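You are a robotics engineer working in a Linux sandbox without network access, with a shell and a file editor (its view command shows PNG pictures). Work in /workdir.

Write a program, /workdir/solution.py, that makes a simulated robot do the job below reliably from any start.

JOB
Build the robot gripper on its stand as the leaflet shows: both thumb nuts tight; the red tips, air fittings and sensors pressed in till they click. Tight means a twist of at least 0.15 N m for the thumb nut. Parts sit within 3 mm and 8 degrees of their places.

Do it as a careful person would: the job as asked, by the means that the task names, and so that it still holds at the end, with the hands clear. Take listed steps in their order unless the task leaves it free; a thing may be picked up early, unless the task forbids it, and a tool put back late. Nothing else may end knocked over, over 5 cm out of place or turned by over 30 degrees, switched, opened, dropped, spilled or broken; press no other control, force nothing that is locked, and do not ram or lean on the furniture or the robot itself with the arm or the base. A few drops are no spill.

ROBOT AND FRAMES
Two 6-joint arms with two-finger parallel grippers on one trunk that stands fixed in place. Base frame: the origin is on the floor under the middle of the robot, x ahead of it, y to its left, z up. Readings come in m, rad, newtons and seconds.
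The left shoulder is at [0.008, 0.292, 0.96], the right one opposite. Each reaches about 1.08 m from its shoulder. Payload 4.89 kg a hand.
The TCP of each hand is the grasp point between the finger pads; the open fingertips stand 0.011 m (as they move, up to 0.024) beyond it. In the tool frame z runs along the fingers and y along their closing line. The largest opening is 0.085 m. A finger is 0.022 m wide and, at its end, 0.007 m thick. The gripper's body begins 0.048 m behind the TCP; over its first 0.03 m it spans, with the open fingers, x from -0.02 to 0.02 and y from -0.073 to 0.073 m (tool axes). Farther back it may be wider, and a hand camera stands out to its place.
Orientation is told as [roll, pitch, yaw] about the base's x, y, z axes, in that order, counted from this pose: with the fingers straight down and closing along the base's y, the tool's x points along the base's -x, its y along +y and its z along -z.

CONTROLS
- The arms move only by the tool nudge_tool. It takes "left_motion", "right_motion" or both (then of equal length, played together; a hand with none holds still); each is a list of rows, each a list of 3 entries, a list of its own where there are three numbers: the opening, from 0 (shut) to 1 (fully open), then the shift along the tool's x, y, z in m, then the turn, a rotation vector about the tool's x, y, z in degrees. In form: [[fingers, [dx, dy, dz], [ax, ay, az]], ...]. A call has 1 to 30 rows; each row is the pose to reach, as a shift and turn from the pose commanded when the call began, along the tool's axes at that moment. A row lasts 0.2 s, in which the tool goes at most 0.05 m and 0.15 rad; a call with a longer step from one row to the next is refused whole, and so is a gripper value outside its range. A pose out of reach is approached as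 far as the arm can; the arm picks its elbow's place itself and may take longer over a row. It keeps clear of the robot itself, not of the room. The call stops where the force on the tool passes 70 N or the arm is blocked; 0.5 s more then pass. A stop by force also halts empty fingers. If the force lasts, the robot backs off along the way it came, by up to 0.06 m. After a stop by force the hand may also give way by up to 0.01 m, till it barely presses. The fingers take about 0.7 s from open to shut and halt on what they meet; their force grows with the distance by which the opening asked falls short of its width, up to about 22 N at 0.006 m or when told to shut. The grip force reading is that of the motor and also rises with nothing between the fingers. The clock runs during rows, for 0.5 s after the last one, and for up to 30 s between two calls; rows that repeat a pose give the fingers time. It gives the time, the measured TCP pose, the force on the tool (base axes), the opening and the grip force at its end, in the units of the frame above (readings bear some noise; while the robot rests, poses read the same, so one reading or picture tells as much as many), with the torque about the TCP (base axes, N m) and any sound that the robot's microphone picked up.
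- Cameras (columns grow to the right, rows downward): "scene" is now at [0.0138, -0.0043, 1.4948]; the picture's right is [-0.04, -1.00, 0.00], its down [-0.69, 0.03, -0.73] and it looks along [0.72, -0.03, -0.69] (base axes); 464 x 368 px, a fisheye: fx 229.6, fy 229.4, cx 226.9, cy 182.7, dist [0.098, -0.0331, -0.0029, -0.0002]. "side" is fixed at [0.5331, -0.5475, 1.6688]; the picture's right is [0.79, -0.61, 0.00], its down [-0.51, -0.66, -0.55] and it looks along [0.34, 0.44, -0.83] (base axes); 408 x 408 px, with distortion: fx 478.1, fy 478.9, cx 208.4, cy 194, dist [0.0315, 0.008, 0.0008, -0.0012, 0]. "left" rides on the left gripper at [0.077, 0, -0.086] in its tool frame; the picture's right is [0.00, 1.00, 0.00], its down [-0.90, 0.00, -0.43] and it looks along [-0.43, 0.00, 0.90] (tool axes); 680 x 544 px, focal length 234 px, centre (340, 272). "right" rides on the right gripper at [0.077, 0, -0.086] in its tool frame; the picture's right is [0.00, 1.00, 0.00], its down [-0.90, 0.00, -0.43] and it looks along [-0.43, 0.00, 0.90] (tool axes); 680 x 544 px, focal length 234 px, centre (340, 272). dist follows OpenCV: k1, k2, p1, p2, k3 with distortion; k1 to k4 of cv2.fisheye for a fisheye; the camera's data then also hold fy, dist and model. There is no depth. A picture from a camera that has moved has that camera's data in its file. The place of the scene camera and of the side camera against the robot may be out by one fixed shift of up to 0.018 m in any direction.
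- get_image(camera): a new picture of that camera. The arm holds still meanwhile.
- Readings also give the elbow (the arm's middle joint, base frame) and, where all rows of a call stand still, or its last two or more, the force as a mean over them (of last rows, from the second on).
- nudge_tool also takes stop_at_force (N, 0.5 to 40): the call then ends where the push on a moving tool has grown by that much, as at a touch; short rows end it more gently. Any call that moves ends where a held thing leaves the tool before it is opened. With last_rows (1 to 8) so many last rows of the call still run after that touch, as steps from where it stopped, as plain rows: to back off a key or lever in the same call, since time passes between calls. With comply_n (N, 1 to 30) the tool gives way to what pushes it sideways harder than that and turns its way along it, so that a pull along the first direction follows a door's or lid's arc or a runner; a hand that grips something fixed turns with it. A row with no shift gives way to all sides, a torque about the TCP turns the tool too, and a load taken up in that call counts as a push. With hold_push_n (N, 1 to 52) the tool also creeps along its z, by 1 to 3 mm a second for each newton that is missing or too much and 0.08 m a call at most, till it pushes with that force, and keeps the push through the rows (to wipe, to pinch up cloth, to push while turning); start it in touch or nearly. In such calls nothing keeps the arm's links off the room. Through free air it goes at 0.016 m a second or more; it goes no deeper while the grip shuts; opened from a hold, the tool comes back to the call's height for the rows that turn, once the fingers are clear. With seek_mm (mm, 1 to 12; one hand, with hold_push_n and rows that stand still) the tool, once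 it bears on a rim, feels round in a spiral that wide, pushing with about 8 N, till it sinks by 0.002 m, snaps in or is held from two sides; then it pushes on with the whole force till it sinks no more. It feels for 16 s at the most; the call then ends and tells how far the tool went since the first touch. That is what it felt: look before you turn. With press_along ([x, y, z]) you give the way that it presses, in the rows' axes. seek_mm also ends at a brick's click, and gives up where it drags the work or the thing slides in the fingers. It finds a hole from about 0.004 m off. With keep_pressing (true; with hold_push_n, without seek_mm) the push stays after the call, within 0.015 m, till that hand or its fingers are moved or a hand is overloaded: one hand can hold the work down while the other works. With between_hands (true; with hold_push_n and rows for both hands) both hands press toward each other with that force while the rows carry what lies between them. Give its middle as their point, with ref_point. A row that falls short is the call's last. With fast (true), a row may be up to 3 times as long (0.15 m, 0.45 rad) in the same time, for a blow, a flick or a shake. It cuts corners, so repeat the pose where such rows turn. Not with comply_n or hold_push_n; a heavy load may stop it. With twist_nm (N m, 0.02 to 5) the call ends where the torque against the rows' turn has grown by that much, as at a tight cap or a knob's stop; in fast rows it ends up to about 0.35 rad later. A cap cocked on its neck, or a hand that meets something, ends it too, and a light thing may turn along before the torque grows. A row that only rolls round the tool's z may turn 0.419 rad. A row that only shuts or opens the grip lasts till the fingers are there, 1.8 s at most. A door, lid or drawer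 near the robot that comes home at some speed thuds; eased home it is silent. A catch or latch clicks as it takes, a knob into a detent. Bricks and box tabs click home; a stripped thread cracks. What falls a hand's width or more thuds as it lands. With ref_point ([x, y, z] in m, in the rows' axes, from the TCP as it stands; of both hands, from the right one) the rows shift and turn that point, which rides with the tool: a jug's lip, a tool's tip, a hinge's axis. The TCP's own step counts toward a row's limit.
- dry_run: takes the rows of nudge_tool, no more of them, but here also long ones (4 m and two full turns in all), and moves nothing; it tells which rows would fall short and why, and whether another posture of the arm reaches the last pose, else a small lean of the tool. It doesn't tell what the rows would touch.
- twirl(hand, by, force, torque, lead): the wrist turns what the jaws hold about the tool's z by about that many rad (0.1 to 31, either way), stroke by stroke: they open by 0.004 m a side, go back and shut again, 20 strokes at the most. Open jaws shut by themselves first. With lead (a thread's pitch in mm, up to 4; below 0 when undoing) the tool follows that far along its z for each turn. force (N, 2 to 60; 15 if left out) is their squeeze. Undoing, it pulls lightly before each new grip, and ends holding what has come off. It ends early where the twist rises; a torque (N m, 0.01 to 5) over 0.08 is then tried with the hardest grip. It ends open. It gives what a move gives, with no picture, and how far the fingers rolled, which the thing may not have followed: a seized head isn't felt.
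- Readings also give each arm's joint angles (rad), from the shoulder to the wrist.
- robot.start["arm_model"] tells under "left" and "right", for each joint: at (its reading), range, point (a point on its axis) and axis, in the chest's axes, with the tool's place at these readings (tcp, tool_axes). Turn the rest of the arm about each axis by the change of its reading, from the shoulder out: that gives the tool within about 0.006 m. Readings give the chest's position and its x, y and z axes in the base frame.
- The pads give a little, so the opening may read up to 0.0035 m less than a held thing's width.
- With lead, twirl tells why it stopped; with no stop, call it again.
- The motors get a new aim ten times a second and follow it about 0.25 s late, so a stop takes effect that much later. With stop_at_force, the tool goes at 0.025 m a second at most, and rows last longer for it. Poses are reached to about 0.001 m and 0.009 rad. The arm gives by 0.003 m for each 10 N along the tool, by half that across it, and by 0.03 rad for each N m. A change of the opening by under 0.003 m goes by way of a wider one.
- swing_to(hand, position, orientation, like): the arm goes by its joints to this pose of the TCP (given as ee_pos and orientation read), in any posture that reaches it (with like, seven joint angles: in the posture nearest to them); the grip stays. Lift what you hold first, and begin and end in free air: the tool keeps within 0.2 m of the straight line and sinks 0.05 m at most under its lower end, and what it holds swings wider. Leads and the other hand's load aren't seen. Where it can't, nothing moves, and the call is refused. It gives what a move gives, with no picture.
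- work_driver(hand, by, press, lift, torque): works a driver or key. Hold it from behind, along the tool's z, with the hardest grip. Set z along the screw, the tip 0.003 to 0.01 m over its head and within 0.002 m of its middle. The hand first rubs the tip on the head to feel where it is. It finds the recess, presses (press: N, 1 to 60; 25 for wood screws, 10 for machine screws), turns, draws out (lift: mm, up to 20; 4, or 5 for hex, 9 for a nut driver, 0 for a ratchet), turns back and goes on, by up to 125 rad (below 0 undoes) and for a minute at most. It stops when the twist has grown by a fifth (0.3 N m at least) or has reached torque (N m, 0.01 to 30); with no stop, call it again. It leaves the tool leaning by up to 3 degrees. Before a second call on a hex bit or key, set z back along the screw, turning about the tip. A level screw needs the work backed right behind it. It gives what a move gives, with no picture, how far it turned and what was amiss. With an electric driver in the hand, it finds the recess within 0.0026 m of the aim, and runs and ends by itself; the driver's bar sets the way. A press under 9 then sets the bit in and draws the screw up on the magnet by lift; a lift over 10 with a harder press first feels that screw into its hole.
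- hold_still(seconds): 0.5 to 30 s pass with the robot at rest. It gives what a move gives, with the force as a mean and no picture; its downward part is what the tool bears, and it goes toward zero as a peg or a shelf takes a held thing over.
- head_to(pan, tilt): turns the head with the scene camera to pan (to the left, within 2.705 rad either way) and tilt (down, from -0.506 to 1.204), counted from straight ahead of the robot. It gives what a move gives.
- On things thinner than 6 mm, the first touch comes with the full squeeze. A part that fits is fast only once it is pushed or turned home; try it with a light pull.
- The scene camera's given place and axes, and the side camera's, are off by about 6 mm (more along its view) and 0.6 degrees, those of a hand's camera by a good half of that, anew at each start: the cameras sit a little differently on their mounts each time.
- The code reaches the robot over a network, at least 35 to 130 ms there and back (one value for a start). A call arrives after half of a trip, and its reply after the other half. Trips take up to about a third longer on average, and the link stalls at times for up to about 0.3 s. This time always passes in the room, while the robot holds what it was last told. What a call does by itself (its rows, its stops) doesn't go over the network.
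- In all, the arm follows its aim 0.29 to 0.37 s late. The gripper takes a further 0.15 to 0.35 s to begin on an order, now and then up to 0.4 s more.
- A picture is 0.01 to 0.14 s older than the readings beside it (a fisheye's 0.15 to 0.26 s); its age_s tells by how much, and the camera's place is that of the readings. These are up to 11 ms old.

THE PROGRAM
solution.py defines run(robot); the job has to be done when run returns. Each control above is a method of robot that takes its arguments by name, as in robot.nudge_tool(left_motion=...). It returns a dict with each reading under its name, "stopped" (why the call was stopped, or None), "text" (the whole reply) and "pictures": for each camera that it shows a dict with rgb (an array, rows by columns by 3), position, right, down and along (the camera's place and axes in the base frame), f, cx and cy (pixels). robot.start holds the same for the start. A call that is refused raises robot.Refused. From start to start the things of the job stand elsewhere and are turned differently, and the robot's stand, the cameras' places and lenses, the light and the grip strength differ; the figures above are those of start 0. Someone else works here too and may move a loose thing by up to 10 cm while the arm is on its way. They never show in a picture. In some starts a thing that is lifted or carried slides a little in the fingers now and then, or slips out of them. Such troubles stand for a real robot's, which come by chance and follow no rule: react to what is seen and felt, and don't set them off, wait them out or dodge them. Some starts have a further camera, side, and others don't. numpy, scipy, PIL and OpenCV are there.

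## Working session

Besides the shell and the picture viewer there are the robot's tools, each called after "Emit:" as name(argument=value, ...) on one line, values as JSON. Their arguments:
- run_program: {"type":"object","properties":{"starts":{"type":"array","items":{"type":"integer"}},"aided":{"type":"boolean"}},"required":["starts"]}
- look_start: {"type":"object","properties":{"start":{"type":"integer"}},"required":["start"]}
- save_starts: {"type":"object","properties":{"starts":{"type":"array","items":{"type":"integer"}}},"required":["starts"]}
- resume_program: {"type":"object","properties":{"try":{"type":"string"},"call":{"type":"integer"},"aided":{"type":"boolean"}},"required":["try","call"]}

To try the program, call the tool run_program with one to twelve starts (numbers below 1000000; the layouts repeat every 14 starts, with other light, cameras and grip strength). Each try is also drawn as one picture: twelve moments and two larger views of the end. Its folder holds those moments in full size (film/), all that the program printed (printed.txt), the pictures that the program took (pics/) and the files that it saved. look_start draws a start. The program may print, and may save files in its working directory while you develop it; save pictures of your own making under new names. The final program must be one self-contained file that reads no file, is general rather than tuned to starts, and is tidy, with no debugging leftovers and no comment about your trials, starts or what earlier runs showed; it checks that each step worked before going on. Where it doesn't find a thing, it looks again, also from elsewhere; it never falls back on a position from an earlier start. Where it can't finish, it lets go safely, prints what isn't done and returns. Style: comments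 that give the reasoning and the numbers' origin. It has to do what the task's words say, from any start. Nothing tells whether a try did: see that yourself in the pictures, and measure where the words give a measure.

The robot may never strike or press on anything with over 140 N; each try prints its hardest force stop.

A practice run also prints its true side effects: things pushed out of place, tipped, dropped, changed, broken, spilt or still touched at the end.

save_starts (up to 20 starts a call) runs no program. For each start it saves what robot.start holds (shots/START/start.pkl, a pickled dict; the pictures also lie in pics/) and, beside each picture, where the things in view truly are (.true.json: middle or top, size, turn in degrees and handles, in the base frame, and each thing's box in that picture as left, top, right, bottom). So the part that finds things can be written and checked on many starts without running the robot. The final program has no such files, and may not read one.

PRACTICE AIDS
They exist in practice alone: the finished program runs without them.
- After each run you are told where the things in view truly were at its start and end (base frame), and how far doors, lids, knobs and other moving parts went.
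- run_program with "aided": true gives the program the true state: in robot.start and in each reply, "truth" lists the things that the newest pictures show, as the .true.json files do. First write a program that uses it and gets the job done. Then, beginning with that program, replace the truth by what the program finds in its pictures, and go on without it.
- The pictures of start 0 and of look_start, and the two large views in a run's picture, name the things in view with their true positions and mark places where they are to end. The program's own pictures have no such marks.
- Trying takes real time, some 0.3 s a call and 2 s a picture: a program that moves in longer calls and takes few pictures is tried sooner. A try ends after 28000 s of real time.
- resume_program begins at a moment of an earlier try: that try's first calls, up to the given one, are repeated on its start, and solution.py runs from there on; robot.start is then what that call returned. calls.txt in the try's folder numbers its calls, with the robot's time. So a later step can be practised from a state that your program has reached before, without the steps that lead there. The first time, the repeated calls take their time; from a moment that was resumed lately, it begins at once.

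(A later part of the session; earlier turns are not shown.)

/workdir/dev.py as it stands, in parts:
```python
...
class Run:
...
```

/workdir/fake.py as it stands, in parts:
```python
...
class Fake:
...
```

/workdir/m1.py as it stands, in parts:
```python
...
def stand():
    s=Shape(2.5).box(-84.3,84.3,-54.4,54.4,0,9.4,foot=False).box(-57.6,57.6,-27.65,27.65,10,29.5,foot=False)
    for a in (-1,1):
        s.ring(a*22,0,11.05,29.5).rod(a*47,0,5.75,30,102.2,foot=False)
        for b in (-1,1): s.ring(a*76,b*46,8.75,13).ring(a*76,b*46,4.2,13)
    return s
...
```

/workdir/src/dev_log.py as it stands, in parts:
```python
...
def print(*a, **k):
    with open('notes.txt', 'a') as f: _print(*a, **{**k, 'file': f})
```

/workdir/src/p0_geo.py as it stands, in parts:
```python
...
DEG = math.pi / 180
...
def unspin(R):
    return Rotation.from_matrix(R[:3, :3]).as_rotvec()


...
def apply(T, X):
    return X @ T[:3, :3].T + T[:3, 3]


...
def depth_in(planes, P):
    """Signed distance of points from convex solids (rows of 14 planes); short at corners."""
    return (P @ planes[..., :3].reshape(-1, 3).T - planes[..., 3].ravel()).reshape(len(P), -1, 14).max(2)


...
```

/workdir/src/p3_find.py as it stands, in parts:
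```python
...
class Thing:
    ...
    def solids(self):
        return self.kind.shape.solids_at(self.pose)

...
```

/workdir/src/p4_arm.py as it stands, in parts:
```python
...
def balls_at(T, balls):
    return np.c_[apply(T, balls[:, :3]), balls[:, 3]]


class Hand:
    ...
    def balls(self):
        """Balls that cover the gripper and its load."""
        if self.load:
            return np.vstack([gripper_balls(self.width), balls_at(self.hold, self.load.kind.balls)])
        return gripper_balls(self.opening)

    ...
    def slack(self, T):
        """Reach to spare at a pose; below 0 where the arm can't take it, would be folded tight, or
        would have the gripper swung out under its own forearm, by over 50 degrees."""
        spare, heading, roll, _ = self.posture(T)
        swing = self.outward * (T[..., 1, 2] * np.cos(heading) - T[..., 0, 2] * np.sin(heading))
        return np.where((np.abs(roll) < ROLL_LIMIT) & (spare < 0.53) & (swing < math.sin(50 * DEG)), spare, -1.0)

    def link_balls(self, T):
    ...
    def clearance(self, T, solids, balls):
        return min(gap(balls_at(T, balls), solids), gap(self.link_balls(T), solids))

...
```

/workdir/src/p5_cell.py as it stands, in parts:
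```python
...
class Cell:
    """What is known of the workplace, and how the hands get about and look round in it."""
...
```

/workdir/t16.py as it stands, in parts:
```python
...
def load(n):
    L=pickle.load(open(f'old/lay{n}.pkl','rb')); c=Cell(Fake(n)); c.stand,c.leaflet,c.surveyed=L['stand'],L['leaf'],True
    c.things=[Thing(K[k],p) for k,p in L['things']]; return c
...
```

```bash
cd /workdir && cat src/p2*.py src/p3*.py
```

```text
# ---------------------------------------------------------------- pictures

# The hand camera in the tool's frame, as the robot's description gives it: 25.4 degrees toward
# the fingers. Its axes are the picture's right, down and along.
CAMERA = frame(spin([-0.3487, -0.3505, 1.5428]), [0.077, 0, -0.086])
# Spread of a camera's true mount (shift, turn) and focal length about the given ones.
MOUNT_SPREAD = np.array([5 * MM] * 3 + [0.01] * 3 + [0.003])
# Mean and spread of log(red / green), log(green / blue) and log(green), less the table's.
COLOURS = [(TABLE, (0, 0, 0), (0.016, 0.03, 0.12)), (TABLE, (0, 0.02, -0.25), (0.025, 0.04, 0.15)),   # lit, shaded
           (METAL, (-0.08, -0.14, 0.05), (0.025, 0.06, 0.28)),      # a top mirrors the ceiling,
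           (METAL, (-0.02, 0.01, -0.48), (0.025, 0.05, 0.14)),      # a side the table
           (DARK, (-0.08, -0.16, -0.8), (0.03, 0.05, 0.2)), (DARK, (-0.03, 0, -1.4), (0.05, 0.1, 0.3)),
           (RED, (1.05, 0, -1.4), (0.25, 0.12, 0.4)), (BLUE, (-0.41, -0.6, -0.6), (0.1, 0.12, 0.35)),
           (YELLOW, (0.18, 0.85, -0.45), (0.07, 0.28, 0.45))]


class Lens:
    """A hand's camera: its data, and the correction that calibration finds for them."""

    def __init__(self, picture):
        self.f = picture["f"]
        self.centre = np.array([picture["cx"], picture["cy"]]) - 0.5
        self.size = np.array(picture["rgb"].shape[1::-1])
        self.fix = np.zeros(7)
        self.table = None       # the table's colour in its last picture


class Sight:
    """The geometry of a hand camera's picture from one pose of the tool."""

    def __init__(self, lens, tool):
        self.lens, self.tool = lens, tool

    def pose(self):
        return self.tool @ CAMERA @ twist(self.lens.fix)

    def eye(self):
        return self.pose()[:3, 3]

    def project(self, X):
        C = self.pose()
        c = (X - C[:3, 3]) @ C[:3, :3]
        return c[..., :2] / np.maximum(c[..., 2:], MM) * self.lens.f * (1 + self.lens.fix[6]) + self.lens.centre

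    def shows(self, uv):
        """Whether pixels lie in the picture and clear of the open fingers, which fill its lower
        corners from 43 px under its middle on and leave a gap 150 px wide."""
        u, v = np.moveaxis(uv - self.lens.centre, -1, 0)
        return (np.abs(uv - self.lens.size / 2) < self.lens.size / 2 - 4).all(-1) \
            & ((v < 36) | ((np.abs(u) < 66) & (v < 150)))


def sample(image, uv):
    flat_uv = uv.reshape(-1, uv.shape[-2], 2).astype(np.float32)
    values = cv2.remap(image, flat_uv, None, cv2.INTER_LINEAR, borderMode=cv2.BORDER_REPLICATE)
    return values.reshape(uv.shape[:-1] + image.shape[2:])


def ridges(tone):
    """The edges of a picture, each with a strength of up to 1. Their directions are doubled, so
    that it doesn't matter on which side an edge is brighter."""
    doubled = ((cv2.Sobel(tone, -1, 1, 0, scale=1 / 8) + 1j * cv2.Sobel(tone, -1, 0, 1, scale=1 / 8)) ** 2).sum(2)
    doubled /= np.abs(doubled) + 0.04
    return cv2.GaussianBlur(np.dstack([doubled.real, doubled.imag]).astype(np.float32), (0, 0), 0.8)


class View(Sight):
    """A picture of a hand camera."""

    def __init__(self, lens, tool, rgb):
        super().__init__(lens, tool)
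        self.rgb, self.paints = rgb, None

    @property
    @functools.lru_cache(maxsize=6)     # 4 MB a picture
    def tone(self):
        """The square root makes the grain about equally strong in dark and in bright places."""
        return cv2.GaussianBlur(np.sqrt(self.rgb.astype(np.float32) + 4), (0, 0), 0.6)

    @property
    @functools.lru_cache(maxsize=8)
    def ridges(self):
        return ridges(self.tone)

    def read_colours(self, table):
        """How well each pixel fits each paint (0 to 255). Colours count against that of the points
        table, which takes out the light and the camera's cast."""
        logs = np.log(cv2.GaussianBlur(self.rgb.astype(np.float32), (0, 0), 0.7) + 8)
        uv = self.project(table)
        if self.shows(uv).sum() > 20:
            self.lens.table = np.median(sample(logs, uv[self.shows(uv)]), axis=0)
        red, green, blue = cv2.split(logs - self.lens.table)
        colour, odds = (red - green, green - blue, green), np.full((6,) + green.shape, 1e-7, np.float32)
        for paint, mean, spread in COLOURS:
            near = 1 / (1 + sum(((c - m) / s) ** 2 for c, m, s in zip(colour, mean, spread)) / 6)
            odds[paint] += (near * near) ** 2 * np.sqrt(near) / math.prod(spread) ** 0.6
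        self.paints = cv2.merge(list((odds / odds.sum(0) * 255).astype(np.uint8)))

    def outline(self, shape, T, cover=None):
        """The thing's edge points that this picture shows (own frame), their pixels and normals."""
        P, tangents = shape.edges(apply(inv(T), self.eye()))
        X = apply(T, P)
        uv = self.project(X)
        along = unit(self.project(X + tangents @ T[:3, :3].T * 1e-4) - uv)
        keep = self.shows(uv)
        if cover is not None and len(cover):
            keep &= ~hidden(cover, X, self.eye())
        return P[keep], uv[keep], along[keep, ::-1] * [-1, 1]

    def nearest_edge(self, uv, normal, reach):
        """For each pixel, how far along its normal the next clear edge lies, and a weight."""
        steps = np.arange(-reach - 1, reach + 1.01, 0.5)
        line = uv[:, None] + steps[:, None] * normal[:, None]
        aside = (normal[:, ::-1] * [1, -1])[:, None]
        profile = sum(sample(self.tone, line + k * aside) for k in (-1, 0, 1)) / 3
        slope, steps = norm(profile[:, 2:] - profile[:, :-2], axis=2), steps[2:-2]
        before, here, after = slope[:, :-2], slope[:, 1:-1], slope[:, 2:]
        merit = ((here >= before) & (here >= after)) * here / (here + 0.6) * np.exp(-0.5 * (steps / reach) ** 2)
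        best = np.arange(len(uv)), merit.argmax(1)
        a, b, c = before[best], here[best], after[best]
        offset = steps[best[1]] + 0.25 * (a - c) / np.minimum(a - 2 * b + c, -1e-6)
        return offset, (merit[best] > 0) * b ** 2 / (b ** 2 + 0.3 ** 2)


def scan(shape, pose_of, steps, counts, views, cover=None):
    """Tries a grid of the numbers x, so many steps either way from 0, for the one that lays the
    edges of shape at pose_of(x) best on those of the pictures."""
    grid = np.array(list(itertools.product(*(range(-n, n + 1) for n in counts))))
    score = -1e-3 * norm(grid, axis=1)
    for view in views:
        P, uv, normal = (A[::len(A) // 100 | 1] for A in view.outline(shape, pose_of(np.zeros(len(steps))), cover))
        if len(P):
            moves = np.array([view.project(apply(pose_of(d), P)) - uv for d in np.diag(steps)])
            doubled = np.c_[normal[:, 0] ** 2 - normal[:, 1] ** 2, 2 * normal.prod(1)]
            score += (sample(view.ridges, uv + np.tensordot(grid, moves, 1)) * doubled).sum(2).mean(1)
    return grid[score.argmax()] * steps


def fit(shape, pose_of, start, spread, views, reaches, cover=None):
    """Moves the numbers x till the edges of shape at pose_of(x) lie on edges of the pictures
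    (Gauss-Newton, strays weighted down). spread says how far x may be from start, reaches how
    many pixels each round searches. Returns x and the share of the edges that were found."""
    start, spread = np.array(start, float), np.array(spread, float)
    x, found = start.copy(), 0.0
    for reach in reaches:
        T, matches = pose_of(x), []
        for view in views:
            P, uv, normal = view.outline(shape, T, cover)
            if len(P):
                offset, weight = view.nearest_edge(uv, normal, reach)
                matches.append((view, P, uv + offset[:, None] * normal, normal, weight))
        if not matches:
            return x, 0.0

        def misfit(y):
            Ty = pose_of(y)
            return np.concatenate([((v.project(apply(Ty, P)) - uv) * n).sum(1) for v, P, uv, n, _ in matches])

        weight, error = np.concatenate([m[4] for m in matches]), misfit(x)
        J = np.stack([(misfit(x + d) - error) / d.sum() for d in np.diag(spread * 1e-4)], 1)
        left = error
        for _ in range(6):
            w = weight / (1 + (left / max(0.4, reach / 4)) ** 2)
            step = np.linalg.solve(J.T @ (w[:, None] * J) + np.diag(spread ** -2),
                                   (start - x) / spread ** 2 - J.T @ (w * error))
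            left = error + J @ step
        x, found = x + step, np.mean(weight * np.exp(-left ** 2))
    pose_of(x)
    return x, found


def fit_stand(start, views, reaches, height_spread=1e-5):
    """The stand's x, y, z and yaw. The cameras' mounts are fitted along with them."""
    lenses = list({id(v.lens): v.lens for v in views}.values())

    def pose_of(x):
        for lens, fix in zip(lenses, x[4:].reshape(-1, 7)):
            lens.fix = fix
        return flat(*x[:4])

    x, found = fit(STAND, pose_of, np.concatenate([start] + [lens.fix for lens in lenses]),
                   np.r_[0.02, 0.02, height_spread, 0.1, np.tile(MOUNT_SPREAD, len(lenses))], views, reaches)
    return x[:4], found


def stand_guesses(view, count=4):
    """Places where the outlines of the stand's base and block, each seen square from above at
    its own height, best match the picture's edges."""
    cell, corner = 3 * MM, np.array([0.3, -0.6])
    grid = corner + np.moveaxis(np.mgrid[:330, :400], 0, -1) * cell
    fields = []
    for z in (9.4 * MM, 29.5 * MM):
        uv = view.project(np.dstack([grid, np.full(grid.shape[:2], TABLE_Z + z)]))
        fields.append((z, cv2.split(ridges(sample(view.tone, uv)) * view.shows(uv)[..., None])))
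    best, turn = np.zeros(grid.shape[:2]), np.zeros(grid.shape[:2])
    for yaw in np.arange(-180, 0, 3) * DEG:
        score = 1.0
        for z, field in fields:
            level = np.abs(STAND.points[:, 2] - z) < MM
            P, T = (A[level] @ spin([0, 0, yaw]).T for A in (STAND.points, STAND.tangents))
            kernel = np.zeros((71, 71), complex)
            np.add.at(kernel, tuple(np.round(P[:, :2] / cell + 35).astype(int).T), -(T[:, 1] + 1j * T[:, 0]) ** 2 / len(P))
            score = score * np.maximum(0, cv2.filter2D(field[0], -1, kernel.real) + cv2.filter2D(field[1], -1, kernel.imag))
        turn[score > best] = yaw
        best = np.maximum(best, score)
    guesses = []
    for _ in range(count):
        at = np.unravel_index(best.argmax(), best.shape)
        guesses.append(np.r_[grid[at], TABLE_Z, turn[at]])
        best[norm(grid - grid[at], axis=2) < 15 * MM] = 0
    return guesses


# ---------------------------------------------------------------- finding parts

class Thing:
    """A part, with its pose as last seen or felt. It isn't sure if it lies askew or on something else."""

    def __init__(self, kind, pose, sure=True):
        self.kind, self.pose, self.sure = kind, pose, sure
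        self.match, self.mounted = 1.0, False
        self.dbg = ()

    def middle(self):
        return apply(self.pose, self.kind.middle)

    def solids(self):
        return self.kind.shape.solids_at(self.pose)

    def upright(self):
        return self.kind.uprightness(self.pose) > 0.98

    def confirm(self, views, cover):
        """How well the pictures show it about where it is thought to be. Its pose stays unless they
        put it 1.5 mm or more aside: a single picture misjudges rounded edges by up to 1 mm."""
        seen = settle(Thing(self.kind, self.pose), views, cover)
        moves = norm(apply(seen.pose, self.kind.shape.corners) - apply(self.pose, self.kind.shape.corners), axis=1)
        self.match = seen.match
        self.dbg = (seen.match, (seen.middle() - self.middle()) / MM, apart(seen.pose, self.pose)[1] / DEG)
        if seen.match > 0.45 and moves.max() > 1.5 * MM:
            self.pose = seen.pose
        return seen.match

    def refit(self, views, cover, shifts, turns, reaches=(6, 4, 3, 2, 2)):
        """Fits its whole pose, which may be out by these shifts (mm) and turns (degrees) in its own axes."""
        start = self.pose
        x, self.match = fit(self.kind.shape, lambda x: start @ twist(x), np.zeros(6),
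                            np.r_[np.multiply(shifts, MM), np.multiply(turns, DEG)], views, reaches, cover)
        self.dbg = (self.match, x[:3] / MM, x[3:] / DEG)
        if self.match > 0.45:
            self.pose = start @ twist(x)
        return self.match > 0.45

    def overlaps(self, solids):
        """Whether a good share of it would lie inside these solids."""
        flesh = self.kind.shape.skin[::3] - MM * self.kind.shape.facing[::3]
        return len(solids) and (depth_in(solids, apply(self.pose, flesh)).min(1) < 0).mean() > 0.06


def occupancy(views, points, blind):
    """For a grid of points, how surely something stands at each: it must look unlike the table
    from all sides, and two pictures must show it. Also the mean paints seen there."""
    total, logs, paints, count = 1e-6, 0, 0, 0
    for view in views:
        uv, coarse = view.project(points), points[::4, ::4]
        behind = hidden(blind, coarse.reshape(-1, 3), view.eye()).reshape(coarse.shape[:2])
        weight = view.shows(uv) * np.exp(-((points - view.eye()) ** 2).sum(2) / 0.3 ** 2)
        weight *= cv2.resize(behind.astype(np.float32), weight.shape[::-1]) < 0.5
        seen = sample(view.paints, uv) / 255
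        total, count = total + weight, count + (weight > 0.02)
        logs, paints = logs + weight * np.log(1.03 - seen[..., TABLE]), paints + weight[..., None] * seen
    return np.exp(logs / total) * (count >= 2), paints / total[..., None]


def best_views(views, point, cover, count):
    """The nearest pictures that show a point, from directions as different as may be."""
    above = point + [[0, 0, 0.005], [0, 0, 0.03]]
    worth = np.array([v.shows(v.project(above)).all() / norm(v.eye() - point) ** 2
                      * (1 - 0.45 * hidden(cover, above, v.eye()).sum()) for v in views])
    directions, chosen = unit(np.array([v.eye() - point for v in views])), []
    while len(chosen) < count and worth.max() > 1.0:
        chosen.append(worth.argmax())
        worth = worth * (1 - np.exp((directions @ directions[chosen[-1]] - 1) / 0.04))
    return [views[i] for i in chosen]


def paint_evidence(shape, poses, views, every=1):
    """For each pose, how well the pictures show the paints of the faces that are turned to them:
    -0.4 where they show something else, 0.6 where all agrees; and the area that this covers."""
    P, facing, paint = shape.skin[::every], shape.facing[::every], shape.paint[::every]
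    X = P @ poses[:, :3, :3].transpose(0, 2, 1) + poses[:, None, :3, 3]
    facing = facing @ poses[:, :3, :3].transpose(0, 2, 1)
    total, area = 0, 1e-6
    for view in views:
        uv = view.project(X)
        weight = np.maximum(0, (unit(view.eye() - X) * facing).sum(2) - 0.15) * view.shows(uv)
        if len(poses) == 1:
            weight = weight * ~hidden(shape.planes, P, apply(inv(poses[0]), view.eye()))
        u, v = np.moveaxis(np.clip(np.round(uv), 0, view.lens.size - 1).astype(int), -1, 0)
        total, area = total + (weight * (view.paints[v, u, paint] / 255 - 0.4)).sum(1), area + weight.sum(1)
    return total / area, area * every * shape.step ** 2 / len(views)


def settle(thing, views, cover, leeway=0.004):
    """Fits a part's place on the surface it lies on, within leeway of where it is thought to be.
    thing.match becomes the share of its edges that were found."""
    pivot = flat(*thing.middle())
    lying = inv(pivot) @ thing.pose
    turns = not (thing.kind.ways == 0 and abs(thing.pose[2, 2]) > 0.98)

    def pose_of(x):
        return pivot @ flat(x[0], x[1], 0, x[2]) @ lying

    shift = max(MM, leeway / 5)
    x = scan(thing.kind.shape, pose_of, [shift, shift, min(4 * DEG, 2.5 * shift / thing.kind.size)],
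             [round(leeway / shift)] * 2 + [4 * turns], views, cover)
    x, thing.match = fit(thing.kind.shape, pose_of, x, [0.003, 0.003, 0.1 if turns else 1e-5], views, (3, 2, 2), cover)
    thing.pose = pose_of(x)
    return thing


def right_way_round(thing, views):
    """A red tip's ends differ only by the socket, which looks about half as bright as its rim."""
    def darkness(T):
        total = 0
        for view in views:
            middle, rim = (view.project(apply(T, np.c_[ngon(0, 0, 2) * size, np.zeros(12)] * MM)) for size in ((2, 4), (6.8, 10)))
            facing = max(0, unit(T[:3, 3] - view.eye()) @ T[:3, 2] - 0.15) * view.shows(rim).all()
            total += facing * (0.85 - np.median(sample(view.rgb, middle)[:, 0]) / (1 + np.median(sample(view.rgb, rim)[:, 0])))
        return total

    if thing.kind is TIP:
        thing.pose = max(thing.pose, thing.pose @ TIP.flip, key=darkness)
    return thing


def identify(point, kinds, views, cover):
    """The part that best explains what the pictures show round a point of the surface, or None.
    Every way in which each kind can lie is tried by its colours, the best ones by their edges."""
    guesses = []
    for kind in kinds:
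        step = max(0.003, kind.size / 22)
        shifts = [(x, y, 0) for x in range(-2, 3) for y in range(-2, 3) if x * x + y * y < 8]
        for rest, lift in itertools.product(kind.rests, (0, RISE) if kind is COVER else (0,)):
            standing = abs(rest[2, 2]) > 0.98
            span = 1 if standing and kind.ways == 0 else 180 if standing and kind.ways == 2 else 360
            turns = np.array([flat(*point + lift * UP, a * DEG) @ rest for a in range(0, span, 15 if kind.size < 0.1 else 8)])
            poses = np.repeat(turns, len(shifts), 0)
            poses[:, :3, 3] += np.tile(shifts, (len(turns), 1)) * step
            evidence, area = paint_evidence(kind.shape, poses, views[:3], len(kind.shape.skin) // 90 | 1)
            scores = (evidence * np.sqrt(area)).reshape(len(turns), -1) * (1.3 if rest is kind.rests[0] else 1)
            for _ in range(min(3 if rest is kind.rests[0] else 1, len(turns))):
                turn, shift = np.unravel_index(scores.argmax(), scores.shape)
                guesses.append((scores.max(), Thing(kind, poses[turn * len(shifts) + shift]), step))
                scores[np.arange(turn - 1, turn + 2) % len(turns)] = -99

    def rated(thing, step):
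        settle(thing, views, cover, 1.3 * step)
        evidence, area = (a[0] for a in paint_evidence(thing.kind.shape, thing.pose[None], views))
        score = (thing.match - 0.4 + 0.4 * evidence + 0.05 * (abs(thing.pose[2, 2]) > 0.98)) * area ** 0.3
        thing.dbg = (round(float(thing.match), 2), round(float(evidence), 2))
        DBG.append((round(float(score), 2), thing.kind.name, thing.pose[2, :3].round(1).tolist(), *thing.dbg))
        # A part shows over half of its edges and most of its paints; other things seldom both.
        return score * (thing.match > 0.45 and thing.match + evidence / 2 > 0.65 and not thing.overlaps(cover)), thing

    found = [rated(thing, step) for score, thing, step in sorted(guesses, key=lambda g: -g[0])[:10] if score > 0]
    for score, thing in sorted(found, key=lambda f: -f[0])[:2]:
        if score > 0 and abs(thing.pose[2, 2]) < 0.98:      # the colours hardly tell which way a fallen part points
            pivot = flat(*thing.middle())
            found.append(rated(Thing(thing.kind, pivot @ flat(0, 0, 0, math.pi) @ inv(pivot) @ thing.pose), 0.004))
    score, best = max(found, key=lambda f: f[0], default=(0, None))
    return settle(right_way_round(best, views), views, cover) if score > 0 else None


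def edge_evidence(kind, poses, views, fields):
    """For each pose, how well the part's edges lie along those of the fields, one for each picture."""
    R, t, total = poses[:, :3, :3].astype(np.float32), poses[:, None, :3, 3].astype(np.float32), 0
    for view, field in zip(views, fields):
        outline = kind.outlines[((((view.eye() - t) @ R)[:, 0] - kind.middle) @ DIRECTIONS.T).argmax(1)]
        X = outline[..., :3] @ R.transpose(0, 2, 1) + t
        uv = view.project(X)
        u, v = np.moveaxis(view.project(X + MM * outline[..., 3:] @ R.transpose(0, 2, 1)) - uv, -1, 0)
        ridge = sample(field, uv)
        total = total + ((ridge[..., 0] * (v * v - u * u) - 2 * ridge[..., 1] * u * v) / (u * u + v * v + 0.02)).mean(1)
    return total / len(views)


def strange_edges(view, kind, known, cover):
    """The picture's edges, less those of the known (shape, pose) and of the hand. For a coloured
    kind the rims of its colours count half: knurls and teeth have edges all over."""
    open_view = view.shows(np.dstack(np.meshgrid(*map(np.arange, view.lens.size)))).astype(np.uint8)[..., None]
    field = view.ridges * open_view
    for shape, pose in known:
        for u, v in np.vstack([view.outline(s, pose, cover)[1] for s in (shape, shape.faint)]).round().astype(int):
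            cv2.circle(field, (u, v), 2, (0, 0), -1)
    if kind.paint[METAL] > 0.1:
        return field
    colour = cv2.GaussianBlur(view.paints[..., kind.paint.argmax()].astype(np.float32) / 100, (0, 0), 0.8)
    return (field + ridges(np.dstack([colour, colour])) * open_view) / 2


def hunt(kind, views, fields, ground, spots, cover):
    """Likely poses of a part that lies in any way on anything, each as (worth, Thing). ground is a
    grid of points on top of all that is known; the part's middle is sought over spots. Poses are
    drawn by chance and let down onto the ground, the best ones improved in ever smaller steps."""
    rng, tries = np.random.default_rng(0), 4000 + 20 * len(spots)
    axes = inv(np.array([ground[0, 1] - ground[0, 0], ground[1, 0] - ground[0, 0]])[:, :2])
    heights, probes = ground[..., 2].astype(np.float32), kind.balls[:, :3] - kind.middle

    def turned(R, spread):
        return Rotation.from_rotvec(rng.normal(size=(len(R), 3)) * spread).as_matrix() @ R

    def let_down(R, middles, leeway):
        P = probes @ R.transpose(0, 2, 1)
        z = (sample(heights, (P[..., :2] + middles[:, None, :2] - ground[0, 0, :2]) @ axes) - P[..., 2]).max(1)
        poses = np.tile(np.eye(4), (len(R), 1, 1))
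        poses[:, :3, :3] = R
        poses[:, :3, 3] = np.c_[middles[:, :2], np.clip(middles[:, 2], z - leeway, z + leeway)] - R @ kind.middle
        return poses

    def rate(R, middles, leeway, blur):
        soft = [cv2.GaussianBlur(field, (0, 0), blur) * math.hypot(1, blur) for field in fields]
        lots = [let_down(R[i:i + 5000], middles[i:i + 5000], leeway) for i in range(0, len(R), 5000)]
        return np.concatenate(lots), np.concatenate([
            edge_evidence(kind, T, views, soft) + 0.4 * paint_evidence(kind.shape, T, views, len(kind.shape.skin) // 40 | 1)[0]
            for T in lots])

    R = turned(np.array(kind.rests)[rng.integers(len(kind.rests), size=tries), :3, :3], [0, 0, 9])
    R = turned(R, np.outer(rng.choice([0, 0.4], tries), [1, 1, 0]))       # half of them lean
    poses, scores = rate(R, spots[rng.integers(len(spots), size=tries)], 0, 2.5)
    for share, step, blur in ((1, 4, 2.5), (0.7, 3, 2), (0.5, 2.5, 1.5), (0.25, 2, 1.5), (0.15, 1.5, 1), (0.1, 1, 0.7), (0.05, 0.6, 0.5)):
        poses = poses[np.argsort(-scores)]
        R, middles = poses[:, :3, :3], poses[:, :3, 3] + poses[:, :3, :3] @ kind.middle
        cells = np.c_[middles / (6 * MM), 2 * R[:, :, 2], 1.5 * R[:, :, 0] * (kind.ways > 0)].round()
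        keep = np.sort(np.unique(cells, axis=0, return_index=True)[1])[:5 + int(share * tries / 200)]   # no two alike
        steps = np.tile(np.linspace(0, 1.4 * step * MM, 40), len(keep))[:, None]
        poses, scores = rate(turned(np.repeat(R[keep], 40, 0), steps / (kind.size / 2)),
                             np.repeat(middles[keep], 40, 0) + rng.normal(size=(len(steps), 3)) * steps, 2.5 * MM, blur)
        best = scores.reshape(-1, 40).argmax(1) + 40 * np.arange(len(keep))
        poses, scores = poses[best], scores[best]
    found = []
    for i in np.argsort(-scores)[:4]:
        thing = right_way_round(Thing(kind, poses[i], sure=False), views)
        thing.refit(views, cover, (2, 2, 2), (5, 5, 5 if kind.ways else 1e-3), (2, 2))
        # A match counts for less where most of the part would be out of sight.
        shown = np.mean([len(v.outline(kind.shape, thing.pose, cover)[0])
                         / (1 + len(kind.shape.edges(apply(inv(thing.pose), v.eye()))[0])) for v in views])
        found.append((scores[i] + thing.match * min(1, shown / 0.55), thing))
    return found


DBG = []


def detect(views, points, blind, known, wanted):
    """The wanted parts (a list of kinds) that the pictures show over a grid of points (2 mm apart)
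    of the table. blind hides the table; known is all that is known to stand on it. The big parts
    go first; then sensors and fittings by their caps, since their stems mirror the table."""
    found, cover = [], known
    low = occupancy(views, points + 6 * MM * UP, blind)
    rounds = [([k for k in wanted if k.size > 0.1], 6 * MM, None, 8, 0.55), ([SENSOR], 44 * MM, YELLOW, 1.5, 0.55),
              ([FITTING], 36 * MM, BLUE, 1.5, 0.4), ([k for k in wanted if k.size < 0.1], 6 * MM, None, 2, 0.2)]

    def sought(kinds):      # a poor match may yet be bettered
        return [k for k in dict.fromkeys(kinds) if sum(t.kind is k and t.match > 0.58 for t in found) < wanted.count(k)]

    for kinds, height, cap, blur, least in rounds:
        if not sought(kinds):
            continue
        filled, paints = low if cap is None else occupancy(views, points + height * UP, blind)
        filled = filled * (1 if cap is None else paints[..., cap])
        tried, fresh = np.zeros(filled.shape, bool), cover
        for _ in range(12 + 3 * len(kinds)):
            for solid, z in itertools.product(fresh, (2 * MM, 12 * MM, height)):
                filled[(points @ solid[:, :3].T + z * solid[:, 2] - solid[:, 3]).max(2) < 5 * MM] = 0
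            peaks, fresh = cv2.GaussianBlur(filled, (0, 0), blur) * ~tried, []
            if not sought(kinds) or peaks.max() < least:
                break
            # From the peak to the middle of the blob round it.
            at = points[np.unravel_index(peaks.argmax(), peaks.shape)]
            tried |= norm(points - at, axis=2) < (4 + 4.5 * blur) * MM
            blobs = cv2.connectedComponents((peaks > 0.55 * peaks.max()).astype(np.uint8))[1]
            blob = (blobs == blobs.flat[peaks.argmax()]) & (norm(points - at, axis=2) < 25 * blur * MM)
            middle, seen = points[blob].mean(0), np.average(paints[blob], 0, filled[blob] + 1e-6)
            likely = [k for k in sought(kinds) if seen @ np.r_[k.paint > 0.08, 0] > 0.15]
            for seed in [middle] + [at] * int(norm(at - middle) > 4 * MM):
                near = best_views(views, seed, cover, 4)
                DBG.clear()
                thing = identify(seed, likely, near, cover) if len(near) > 1 else None
                if VERBOSE: print(cap, seed, round(peaks.max(), 2), len(near), sorted(DBG, reverse=True)[:2])
                if thing:
                    thing.dbg += (round(float(peaks.max()), 2),)
                    # What was taken for a small part may turn out to be a piece of this one.
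                    fresh = thing.solids()
                    found = [t for t in found if not t.overlaps(fresh)] + [thing]
                    for poorer in sorted((t for t in found if t.kind is thing.kind), key=lambda t: -t.match)[wanted.count(thing.kind):]:
                        found.remove(poorer)
                    cover = np.concatenate([known] + [t.solids() for t in found])
                    break
    return found


VERBOSE = False


def place_leaflet(views, start):
    """The leaflet's pose; it is loose, and may stand some centimetres from start. Its rim is where
    white, which holds more blue than table or wall, begins: printed lines have white on both sides."""
    rim, along = LEAFLET.points[::2], LEAFLET.tangents[::2]
    inward = LEAFLET.points.mean(0) - rim
    inward = unit(inward - along * (inward * along).sum(1, keepdims=True))
    blues = [np.log(view.rgb[..., 2].astype(np.float32) + 8) for view in views]

    def contrast(poses):
        total = 0
        for view, blue in zip(views, blues):
            inner, outer = (view.project(P @ poses[:, :3, :3].transpose(0, 2, 1) + poses[:, None, :3, 3])
                            for P in (rim + 4 * MM * inward, rim - 4 * MM * inward))
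            total += (np.clip(sample(blue, inner) - sample(blue, outer), -0.15, 0.15) * view.shows(outer)).sum(1)
        return total

    for ranges in (((102, 6), (36, 4), (7.5, 1.5)), ((6, 2), (4, 1), (1.5, 0.5))):     # mm, mm, degrees: span and step
        poses = np.array([start @ flat(x * MM, y * MM, 0, a * DEG)
                          for x, y, a in itertools.product(*(np.arange(-span, span + 0.1, step) for span, step in ranges))])
        start = poses[contrast(poses).argmax()]
    x, _ = fit(LEAFLET, lambda x: start @ flat(x[0], x[1], 0, x[2]), np.zeros(3), [0.002, 0.002, 0.01], views, (3, 2))
    return start @ flat(x[0], x[1], 0, x[2])
```

```bash
cd /workdir && cat src/dev_log.py src/dev_exp.py src/dev_cap.py src/dev_drop2.py; cat dev.py t21.py sumry.sh; cat /tmp/e2.py; nproc; free -g
```

```text
import pickle, time, traceback, base64, zlib
np.set_printoptions(suppress=True, precision=2, linewidth=170)
LOG = {'views': [], 'calls': 0, 'states': {}}
_view = Hand.view
def _logged_view(self):
    v = _view(self)
    LOG['views'].append(dict(side=self.side, tool=self.pose.copy(), fix=self.lens.fix.copy(), f=self.lens.f, width=self.width, t=self.reply['t']))
    v.n = len(LOG['views']) - 1
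    return v
Hand.view = _logged_view
def dump():
    pickle.dump(LOG, open('log.pkl', 'wb'))
def note(*a):
    print(f"[{LOG['calls']}]", *[round(float(x), 2) if isinstance(x, (float, np.floating)) else tuple(round(float(y), 2) for y in x) if isinstance(x, tuple) else x.replace('the force on the tool changed by as much as was asked; the commanded pose now lies on the row\'s line, as far along as the tool got','FORCE').replace(' (left hand)','').replace(' (right hand)','') if isinstance(x, str) else x for x in a], flush=True)
def err(A, B, world=True):
    return np.r_[(B[:3, 3] - A[:3, 3]) / MM, unspin(B[:3, :3] @ A[:3, :3].T) / DEG].round(1)
def extras(reply):
    known = ('left_', 'right_', 't:', 'chest', 'head', 'left joints allow', 'right joints allow', 'stopped')
    return ' | '.join(l for l in reply['text'].split('\n') if l.strip() and not l.strip().startswith(known))[:400]
class Counted:
    def __init__(s, r): s.r, s.start, s.Refused = r, r.start, r.Refused
    def __getattr__(s, k):
        f = getattr(s.r, k)
        def g(**kw):
            LOG['calls'] += 1
            return f(**kw)
        return g
ALLK = {k.name: k for k in KINDS + [STRIP]}
def snapshot(cell, steps, i):
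    LOG['stand'] = cell.stand; LOG['leaflet'] = cell.leaflet
    for h in cell.hands: LOG['fix_' + h.side] = h.lens.fix
    LOG['states'][i] = dict(calls=LOG['calls'], stand=cell.stand.tolist(), leaflet=cell.leaflet.tolist(),
        things=[(t.kind.name, t.pose.tolist(), t.mounted) for t in cell.things],
        steps=[cell.things.index(s.thing) if s.thing in cell.things else None for s in steps],
        hands=[dict(fix=h.lens.fix.tolist(), f=h.lens.f, aim=h.aim.tolist(), opening=float(h.opening), shoulder=h.shoulder.tolist(), table=None if h.lens.table is None else h.lens.table.tolist()) for h in cell.hands])
    dump()
def restore(robot, S):
    start = dict(robot.start)
    start['arm_model'] = {s: {'point': [np.subtract(h['shoulder'], start['chest position'])]} for s, h in zip(('right', 'left'), S['hands'])}
    start['pictures'] = {s: dict(f=h['f'], cx=340, cy=272, rgb=np.zeros((544, 680, 3))) for s, h in zip(('right', 'left'), S['hands'])}
    robot.start = start
    cell = Cell(robot); steps = leaflet_steps(); LOG['calls'] = S['calls']
    cell.stand, cell.leaflet, cell.surveyed = np.array(S['stand']), np.array(S['leaflet']), True
    for k, p, m in S['things']:
        cell.things.append(Thing(ALLK[k], np.array(p))); cell.things[-1].mounted = m
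    for s, j in zip(steps, S['steps']): s.thing = None if j is None else cell.things[j]
    for h, d in zip(cell.hands, S['hands']):
        h.lens.fix, h.aim, h.opening = np.array(d['fix']), np.array(d['aim']), d['opening']
        h.lens.table = None if d['table'] is None else np.array(d['table'], np.float32)
    return cell, steps
STATE, FIRST, LAST = None, 0, 20

_print = print
def print(*a, **k):
    with open('notes.txt', 'a') as f: _print(*a, **{**k, 'file': f})
_mount = Worker.mount
def _logged_mount(self, step):
    i = self.steps.index(step)
    snapshot(self.cell, self.steps, i)
    note('#### step', i, 't', max(h.reply['t'] for h in self.cell.hands), 'cpu', time.process_time())
    _mount(self, step)
    if i == 19: snapshot(self.cell, self.steps, 20)
Worker.mount = _logged_mount
_clear = Worker.clear_stand
def _logged_clear(self):
    note('missing', [k.name for k in self.cell.missing()], 'cpu', time.process_time())
    snapshot(self.cell, self.steps, -1)
    _clear(self)
Worker.clear_stand = _logged_clear
_withdraw = Worker.withdraw
def _logged_withdraw(self):
    if self.cell.leaflet is not None: snapshot(self.cell, self.steps, 99)
    _withdraw(self)
    _print('UNDONE', [s.kind.name for s in self.steps if not s.thing][:1], 'calls', LOG['calls'])
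Worker.withdraw = _logged_withdraw
_run = run
def run(robot):
    try:
        _run(Counted(robot))
    except Exception:
        print(traceback.format_exc()); _print("EXC", traceback.format_exc()[-300:])
    dump()
T0, CAP = time.time(), 70 * 60
class TimeUp(Exception): pass
def _getattr(s, k):
    f = getattr(s.r, k)
    def g(**kw):
        if time.time() - T0 > CAP: raise TimeUp()
        LOG['calls'] += 1
        r = f(**kw)
        if k == 'get_image' and r.get('truth'): LOG.setdefault('truth', {})[len(LOG['views'])] = r['truth']
        return r
    return g
Counted.__getattr__ = _getattr
_recover = Worker.recover
def _logged_recover(self, carry, step):
    key = 1000 + LOG['calls']; snapshot(self.cell, self.steps, key); note('recover state', key, 'view', len(LOG['views']))
    _recover(self, carry, step)
    snapshot(self.cell, self.steps, 1000 + LOG['calls']); note('recovered state', 1000 + LOG['calls'], 'view', len(LOG['views']), 'cpu', time.process_time())
Worker.recover = _logged_recover
RNG = None
_travel = Cell.travel
def _dropping_travel(self, hand, goal):
    global RNG
    if RNG is None: RNG = np.random.default_rng(int(abs(self.robot.start['right_ee_pos'][0]) * 1e4 + self.robot.start['pictures']['left']['rgb'].sum() % 9973))
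    if hand.load and norm((goal[:3, 3] - self.stand[:3, 3])[:2]) < 0.1 and not getattr(self, 'dropped', None) is hand.load.kind and RNG.random() < 0.25:
        self.dropped = hand.load.kind
        for other in self.hands:
            if other is not hand: self.park(other)
        way = self.route(hand, goal)
        k = max(0, len(way) - int(RNG.integers(3, 9))) if RNG.random() < 0.75 else int(RNG.integers(0, len(way)))
        k = min(k, len(way) - 1); a = max(0, k - 10)
        if a: hand.follow(way[:a])
        if apart(hand.aim, way[a])[0] > 0.049 or apart(hand.aim, way[a])[1] > 0.148: return _travel(self, hand, goal)
        part = way[a:k + 3]
        rows = [[min(1.0, (hand.opening if i < k - a else hand.width + 0.012) / FULL), T[:3, 3].tolist(), np.degrees(unspin(T)).tolist()] for i, T in enumerate(inv(hand.aim) @ P for P in part)]
        name, hand.opening = hand.load.kind.name, hand.width + 0.012
        note('DROP', name, apply(inv(self.stand), (way[k] @ hand.hold)[:3, 3]) / MM)
        hand.load = None
        hand.read(self.robot.nudge_tool(**{hand.side + '_motion': rows})); hand.resync(hand.pose, MM, 0.2 * DEG)
        raise Trouble(f'the {name} was dropped')
    _travel(self, hand, goal)
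Cell.travel = _dropping_travel
import os; os.environ.setdefault('OPENBLAS_NUM_THREADS','1')
import glob,pickle,time,json,sys
exec(''.join(open(n).read() for n in sorted(glob.glob('/workdir/src/p[0-9]_*.py'))))
np.set_printoptions(suppress=True,precision=3,linewidth=170)
LOG={'calls':0}
def note(*a): pass
class Run:
    def __init__(s,d):
        s.d=d=d if os.path.isdir(d) else sorted(glob.glob(f'/workdir/runs/{d}'))[-1]; s.log=pickle.load(open(d+'/log.pkl','rb'))
        s.files=[f for f in sorted(glob.glob(d+'/pics/*.png'),key=lambda f:int(os.path.basename(f).split('_')[0])) if not os.path.basename(f).startswith('000') and ('left' in f or 'right' in f)]
        s.lens={}; s.stand=s.log.get('stand'); s.cache={}
        for e in s.log['views']:
            if e['side'] not in s.lens:
                L=s.lens[e['side']]=Lens(dict(f=e['f'],cx=340,cy=272,rgb=np.zeros((544,680,3)))); L.fix=s.log.get('fix_'+e['side'],np.zeros(7))
    def __len__(s): return len(s.files)
    def __getitem__(s,i):
        if i>=len(s.files): raise IndexError
        if i not in s.cache:
            e=s.log['views'][i]; s.cache[i]=View(s.lens[e['side']],e['tool'],cv2.imread(s.files[i])[:,:,::-1].copy()); s.cache[i].n=i; s.cache[i].width=e['width']
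        return s.cache[i]
def bright(rgb): return (255*(rgb/255.)**.7).astype(np.uint8)
def crop(v,X,half,n=300,items=(),cover=None):
    c=v.project(np.array(X,float)); k=n/2/half; A=np.array([[k,0,k*(half-c[0])],[0,k,k*(half-c[1])]])
    im=cv2.warpAffine(bright(v.rgb),A,(n,n),flags=cv2.INTER_CUBIC)
    for sh,T in items:
        for q in v.outline(sh,T,cover)[1]@A[:,:2].T+A[:,2]: cv2.circle(im,(int(q[0]*16),int(q[1]*16)),12,(255,0,255),-1,cv2.LINE_AA,4)
    return im
def sheet(name,ims,cols):
    ims=list(ims)+[ims[0]*0]*(-len(ims)%cols)
    cv2.imwrite(name,np.vstack([np.hstack(ims[i:i+cols]) for i in range(0,len(ims),cols)])[:,:,::-1])
def label(im,t,at=(4,16),c=(255,0,255),s=.5): cv2.putText(im,str(t),tuple(int(a) for a in at),0,s,c,1,cv2.LINE_AA); return im
def seg(im,v,T,a,b,c=(255,0,255)):
    P=apply(T,spaced(a,b,4)*MM); C=v.pose(); P=P[(P-C[:3,3])@C[:3,2]>.03]
    for q in v.project(P):
        if abs(q).max()<2000: cv2.circle(im,(int(q[0]),int(q[1])),0,c,-1)
def mosaic(r,z=0.,res=1.2,views=None):
    xs=np.arange(-450,450,res); ys=np.arange(350,-280,-res); X,Y=np.meshgrid(xs,ys); P=apply(r.stand,np.dstack([X,Y,0*X+z])*MM)
    best=np.full(X.shape,1e9); out=np.zeros(X.shape+(3,),np.uint8); leaf=LEAFLET.solids_at(r.stand@flat(0,.1245,0))
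    for v in views or r:
        uv=v.project(P); d=norm(P-v.eye(),axis=2); c=d**2/(v.eye()[2]-.74); c[~v.shows(uv)]=1e9
        h=hidden(leaf,P[::6,::6].reshape(-1,3),v.eye()).reshape(P[::6,::6].shape[:2]); c+=cv2.resize(h.astype(np.uint8),X.shape[::-1],interpolation=0)*5
        k=c<best; best[k]=c[k]; out[k]=sample(bright(v.rgb),uv)[k]
    return out

NAMES={'short dowel':'dowel','adapter plate':'adapter plate','gripper housing':'housing','pinion':'pinion','toothed rack':'rack','cover plate':'cover plate','spacer collar':'collar','thumb nut':'thumb nut','gripper finger':'finger','finger tip':'tip','jaw sensor':'sensor','air fitting':'fitting'}
def truth(n):
    out={}
    for f in glob.glob(f'/workdir/shots/{n}/pics/*.true.json'):
        d=json.load(open(f))
        for t in (d if isinstance(d,list) else d['things']): out[(t['name'],tuple(t['centre']))]=t
    return list(out.values())
def survey(n):
    r=Run((glob.glob(f'runs/009_start{n}')+glob.glob(f'runs/010_start{n}'))[0]); V=list(r)
    x,f=fit_stand(np.r_[r.stand[:3,3],unspin(r.stand)[2]],V[2:],[3,2,2]); r.stand=flat(*x); return r
GOOD=(0,1,2,3,5,6,7,8,9,10,11,13)
def prep(n):
    r=survey(n); V=list(r); r.leaf=place_leaflet(V[:2],r.stand@flat(0,.1245,0)); l0=r.leaf
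    x,f=fit(LEAFLET,lambda x:l0@flat(x[0],x[1],0,x[2]),[0,0,0],[.02,.02,.1],V,(6,4,2)); r.leaf=l0@flat(x[0],x[1],0,x[2]); r.leafinfo=(apply(inv(r.stand),r.leaf[:3,3])*1e3,x*1e3,round(f,2))
    r.blind=LEAFLET.solids_at(r.leaf); r.fixed=np.concatenate([STAND.solids_at(r.stand),r.blind])
    G=apply(r.stand,np.array(list(itertools.product(spaced(-.41,.41,.02),spaced(-.25,.3,.02),[0]))))
    r.V=V[2:]
    for v in r.V: v.read_colours(G[~hidden(r.fixed,G,v.eye())&(norm(G-v.eye(),axis=1)<.45)])
    X,Y=np.meshgrid(np.arange(-422,423,2),np.arange(300,-256,-2)); r.P=apply(r.stand,np.dstack([X,Y,0*X])*MM)
    return r
from dev import *
from fake import Fake
K={k.name:k for k in KINDS+[STRIP]}
def cell_of(run,i,n):
    r=Run(run); S=r.log['states'][i]; c=Cell(Fake(n)); c.stand,c.leaflet,c.surveyed=np.array(S['stand']),np.array(S['leaflet']),True
    for k,p,m in S['things']:
        c.things.append(Thing(K[k],np.array(p))); c.things[-1].mounted=m
    return c
if __name__=='__main__':
    c=cell_of('014_start10',0,10)
    for t in c.things: print(t.kind.name,(t.middle()*1e3).round(),(apply(inv(c.stand),t.middle())*1e3).round(),t.pose[2,:3].round(2))
    print(c.stand,apply(inv(c.stand),c.leaflet[:3,3]))
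    L=pickle.load(open('old/lay10.pkl','rb')); print(apply(inv(L['stand']),L['leaf'][:3,3]))
    for k,p in L['things']:
        if k=='dowel': print(p[:3,3])
#!/bin/bash
r=$1; shift
for s in "$@"; do echo "--- $s"; grep -E "TROUBLE|DROP|found|rummage|NO CARRY|relook|missing \['|in place|Stopped|Error" runs/${r}_start$s/notes.txt | sed -e 's/np.float64//g; s/array//g; s/  */ /g; s/\.,/,/g; s/\.\]/]/g' | grep -v "was dropped" | cut -c1-130; done
exec(open('/tmp/e1.py').read().split("\n\n")[0]) if False else None
def sub(f,a,b,n=1):
    f='/workdir/src/'+f; s=open(f).read()
    assert s.count(a)>=1,(f,a)
    assert n==0 or s.count(a)==n,(f,a,s.count(a))
    open(f,'w').write(s.replace(a,b))
2
               total        used        free      shared  buff/cache   available
Mem:               3           0           3           0           0           3
Swap:              0           0           0
```

```bash
cd /workdir && cp -r src old/src_ctx7 && cat > t47.py <<'E'
from t21 import *
r=Run('021_start38'); print(r.log.keys(), r.log['states'].keys())
S=r.log['states'][99]
c=Cell(Fake(10)); c.stand,c.leaflet=np.array(S['stand']),np.array(S['leaflet'])
print(c.stand[:3,3],unspin(c.stand)/DEG, apply(inv(c.stand),c.leaflet[:3,3]))
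for h,d in zip(c.hands,S['hands']):
    h.aim=np.array(d['aim']); h.opening=d['opening']; h.shoulder=np.array(d['shoulder'])
for h in c.hands:
    s=c.solids(h); print(h.side,h.shoulder,h.aim[:3,3],apply(inv(c.stand),h.aim[:3,3]),[round(h.clearance(h.aim,s[i:i+1],h.balls()),3) for i in range(len(s))], h.slack(h.aim))
print(r.log['views'][0]['tool'],r.log['views'][1]['tool'])
E
python3 t47.py; cat runs/021_start38/notes.txt | head; ls runs/021_start38 runs/021_start38/film; cat fake.py
```

```text
dict_keys(['views', 'calls', 'states', 'moves', 'truth', 'stand', 'leaflet', 'fix_right', 'fix_left']) dict_keys([99])
[0.787 0.077 0.74 ] [  -0.      -0.    -134.981] [0.049 0.114 0.   ]
right [ 0.06 -0.42  0.96] [ 0.7  -0.4   1.13] [0.399 0.276 0.39 ] [0.1, np.float64(-0.009), 0.1, 0.1, 0.1, 0.1, 0.1, 0.1, 0.1] 0.27087483102996956
left [0.06 0.42 0.96] [0.46 0.45 1.1 ] [-0.033 -0.495  0.36 ] [0.1, 0.1, 0.1, 0.1, 0.1, 0.1, 0.1, 0.1, 0.1] 0.3446311989889032
[[-0.81  -0.391  0.437  0.699]
 [-0.345  0.92   0.183 -0.401]
 [-0.474 -0.003 -0.88   1.132]
 [ 0.     0.     0.     1.   ]] [[-0.808  0.389  0.443  0.536]
 [ 0.342  0.921 -0.185  0.272]
 [-0.48   0.002 -0.877  1.129]
 [ 0.     0.     0.     1.   ]]
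Stopped: no clear way for the right hand
Not mounted: dowel, dowel, adapter plate, housing, pinion, rack, rack, cover plate, collar, collar, thumb nut, thumb nut, finger, finger, red tip, red tip, air fitting, air fitting, sensor, sensor
runs/021_start38:
calls.txt
film
film.png
log.pkl
notes.txt
pics
printed.txt
solution.py

runs/021_start38/film:
00_0s.png
01_0s.png
02_0s.png
03_24s.png
04_24s.png
05_24s.png
06_24s.png
07_24s.png
08_24s.png
09_24s.png
10_24s.png
11_24s.png
# kinematic stand-in for the robot: checks rows and runs the planners without pictures
import pickle, numpy as np, math
from scipy.spatial.transform import Rotation as Rot
class Fake:
    class Refused(Exception): pass
    def __init__(s,n):
        s.start=pickle.load(open(f'/workdir/shots/{n}/start.pkl','rb')); s.r={k:v for k,v in s.start.items()}; s.rows=0; s.calls=0; s.pics=0
    def nudge_tool(s,**kw):
        s.calls+=1
        for side in ('left','right'):
            rows=kw.get(side+'_motion')
            if not rows: continue
            assert len(rows)<=30
            R=Rot.from_euler('xyz',s.r[side+'_orientation']).as_matrix()@np.diag([-1.,1,-1]); p=np.array(s.r[side+'_ee_pos'])
            a=np.zeros(3); b=Rot.identity()
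            for o,d,w in rows:
                q=Rot.from_rotvec(np.radians(w)); assert np.linalg.norm(d-a)<=.05 and (b.inv()*q).magnitude()<=.15 and 0<=o<=1,(d,a,(b.inv()*q).magnitude()); a=np.array(d); b=q; s.rows+=1
            s.r[side+'_ee_pos']=list(p+R@a); s.r[side+'_orientation']=list(Rot.from_matrix(R@b.as_matrix()@np.diag([-1.,1,-1])).as_euler('xyz')); s.r[side+'_width']=o*.085+getattr(s,'pad',0)
        s.r['stopped']=None; s.r['text']=''; s.r['t']=s.rows*.2+s.calls*.6
        return dict(s.r)
    def get_image(s,camera): s.pics+=1; return s.start
```

```bash
cd /workdir && cut -c1-250 runs/021_start38/calls.txt | head; cat >> t47.py <<'E'
h=c.hands[0]; s=c.solids(h)[1:2]
B=np.vstack([balls_at(h.aim,h.balls()),h.link_balls(h.aim)]); d=depth_in(s,B[:,:3])[:,0]-B[:,3]; i=d.argmin(); print(i,len(B),B[i],d[i])
print(h.link_balls(h.aim))
import glob
for f in sorted(glob.glob('shots/*/start.pkl'),key=lambda f:int(f.split('/')[1])):
    st=pickle.load(open(f,'rb')); print(f, np.round(st['right_ee_pos'],2), np.round(st['left_ee_pos'],2), np.round(st['chest position'],2))
E
python3 t47.py | tail -42
```

```text
1 1.9 s nudge_tool
2 2.0 s get_image
3 3.9 s nudge_tool
4 4.0 s get_image
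5 23.8 s nudge_tool
dict_keys(['views', 'calls', 'states', 'moves', 'truth', 'stand', 'leaflet', 'fix_right', 'fix_left']) dict_keys([99])
[0.787 0.077 0.74 ] [  -0.      -0.    -134.981] [0.049 0.114 0.   ]
right [ 0.06 -0.42  0.96] [ 0.7  -0.4   1.13] [0.399 0.276 0.39 ] [0.1, np.float64(-0.009), 0.1, 0.1, 0.1, 0.1, 0.1, 0.1, 0.1] 0.27087483102996956
left [0.06 0.42 0.96] [0.46 0.45 1.1 ] [-0.033 -0.495  0.36 ] [0.1, 0.1, 0.1, 0.1, 0.1, 0.1, 0.1, 0.1, 0.1] 0.3446311989889032
[[-0.81  -0.391  0.437  0.699]
 [-0.345  0.92   0.183 -0.401]
 [-0.474 -0.003 -0.88   1.132]
 [ 0.     0.     0.     1.   ]] [[-0.808  0.389  0.443  0.536]
 [ 0.342  0.921 -0.185  0.272]
 [-0.48   0.002 -0.877  1.129]
 [ 0.     0.     0.     1.   ]]
254 524 [ 0.727 -0.47   1.175  0.   ] -0.008973562002608348
[[ 0.458 -0.57   1.304  0.048]
 [ 0.485 -0.482  1.304  0.048]
 [ 0.505 -0.418  1.304  0.048]
 [ 0.549 -0.432  1.323  0.048]
 [ 0.125 -0.44   1.378  0.048]
 [ 0.177 -0.456  1.366  0.048]
 [ 0.23  -0.473  1.355  0.048]
 [ 0.282 -0.489  1.344  0.048]
 [ 0.334 -0.505  1.332  0.048]
 [ 0.387 -0.522  1.321  0.048]
 [ 0.439 -0.538  1.31   0.048]
 [ 0.099 -0.432  1.383  0.07 ]]
shots/0/start.pkl [ 0.47 -0.31  1.12] [0.56 0.08 1.07] [ 0.   -0.    0.96]
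shots/1/start.pkl [ 0.54 -0.26  1.12] [0.68 0.35 1.05] [0.   0.   0.96]
shots/2/start.pkl [ 0.51 -0.23  1.12] [0.65 0.29 1.11] [ 0.   -0.    0.96]
shots/3/start.pkl [ 0.55 -0.12  1.12] [0.56 0.41 1.08] [ 0.   -0.    0.96]
shots/4/start.pkl [ 0.52 -0.4   1.09] [0.55 0.08 1.1 ] [-0.    0.    0.96]
shots/5/start.pkl [ 0.58 -0.21  1.09] [0.56 0.27 1.06] [-0.   -0.    0.96]
shots/6/start.pkl [ 0.53 -0.18  1.11] [0.51 0.23 1.02] [0.   0.   0.96]
shots/7/start.pkl [ 0.54 -0.16  1.06] [0.68 0.42 1.04] [ 0.   -0.    0.96]
shots/8/start.pkl [ 0.52 -0.2   1.07] [0.68 0.34 1.02] [ 0.   -0.    0.96]
shots/9/start.pkl [ 0.63 -0.17  1.09] [0.66 0.37 1.05] [ 0.   -0.    0.96]
shots/10/start.pkl [ 0.62 -0.28  1.11] [0.51 0.23 1.06] [-0.    0.    0.96]
shots/11/start.pkl [ 0.63 -0.25  1.1 ] [0.53 0.19 1.11] [-0.    0.    0.96]
shots/12/start.pkl [ 0.52 -0.2   1.09] [0.51 0.22 1.08] [0.   0.   0.96]
shots/13/start.pkl [ 0.67 -0.25  1.03] [0.51 0.23 1.06] [0.   0.   0.96]
```

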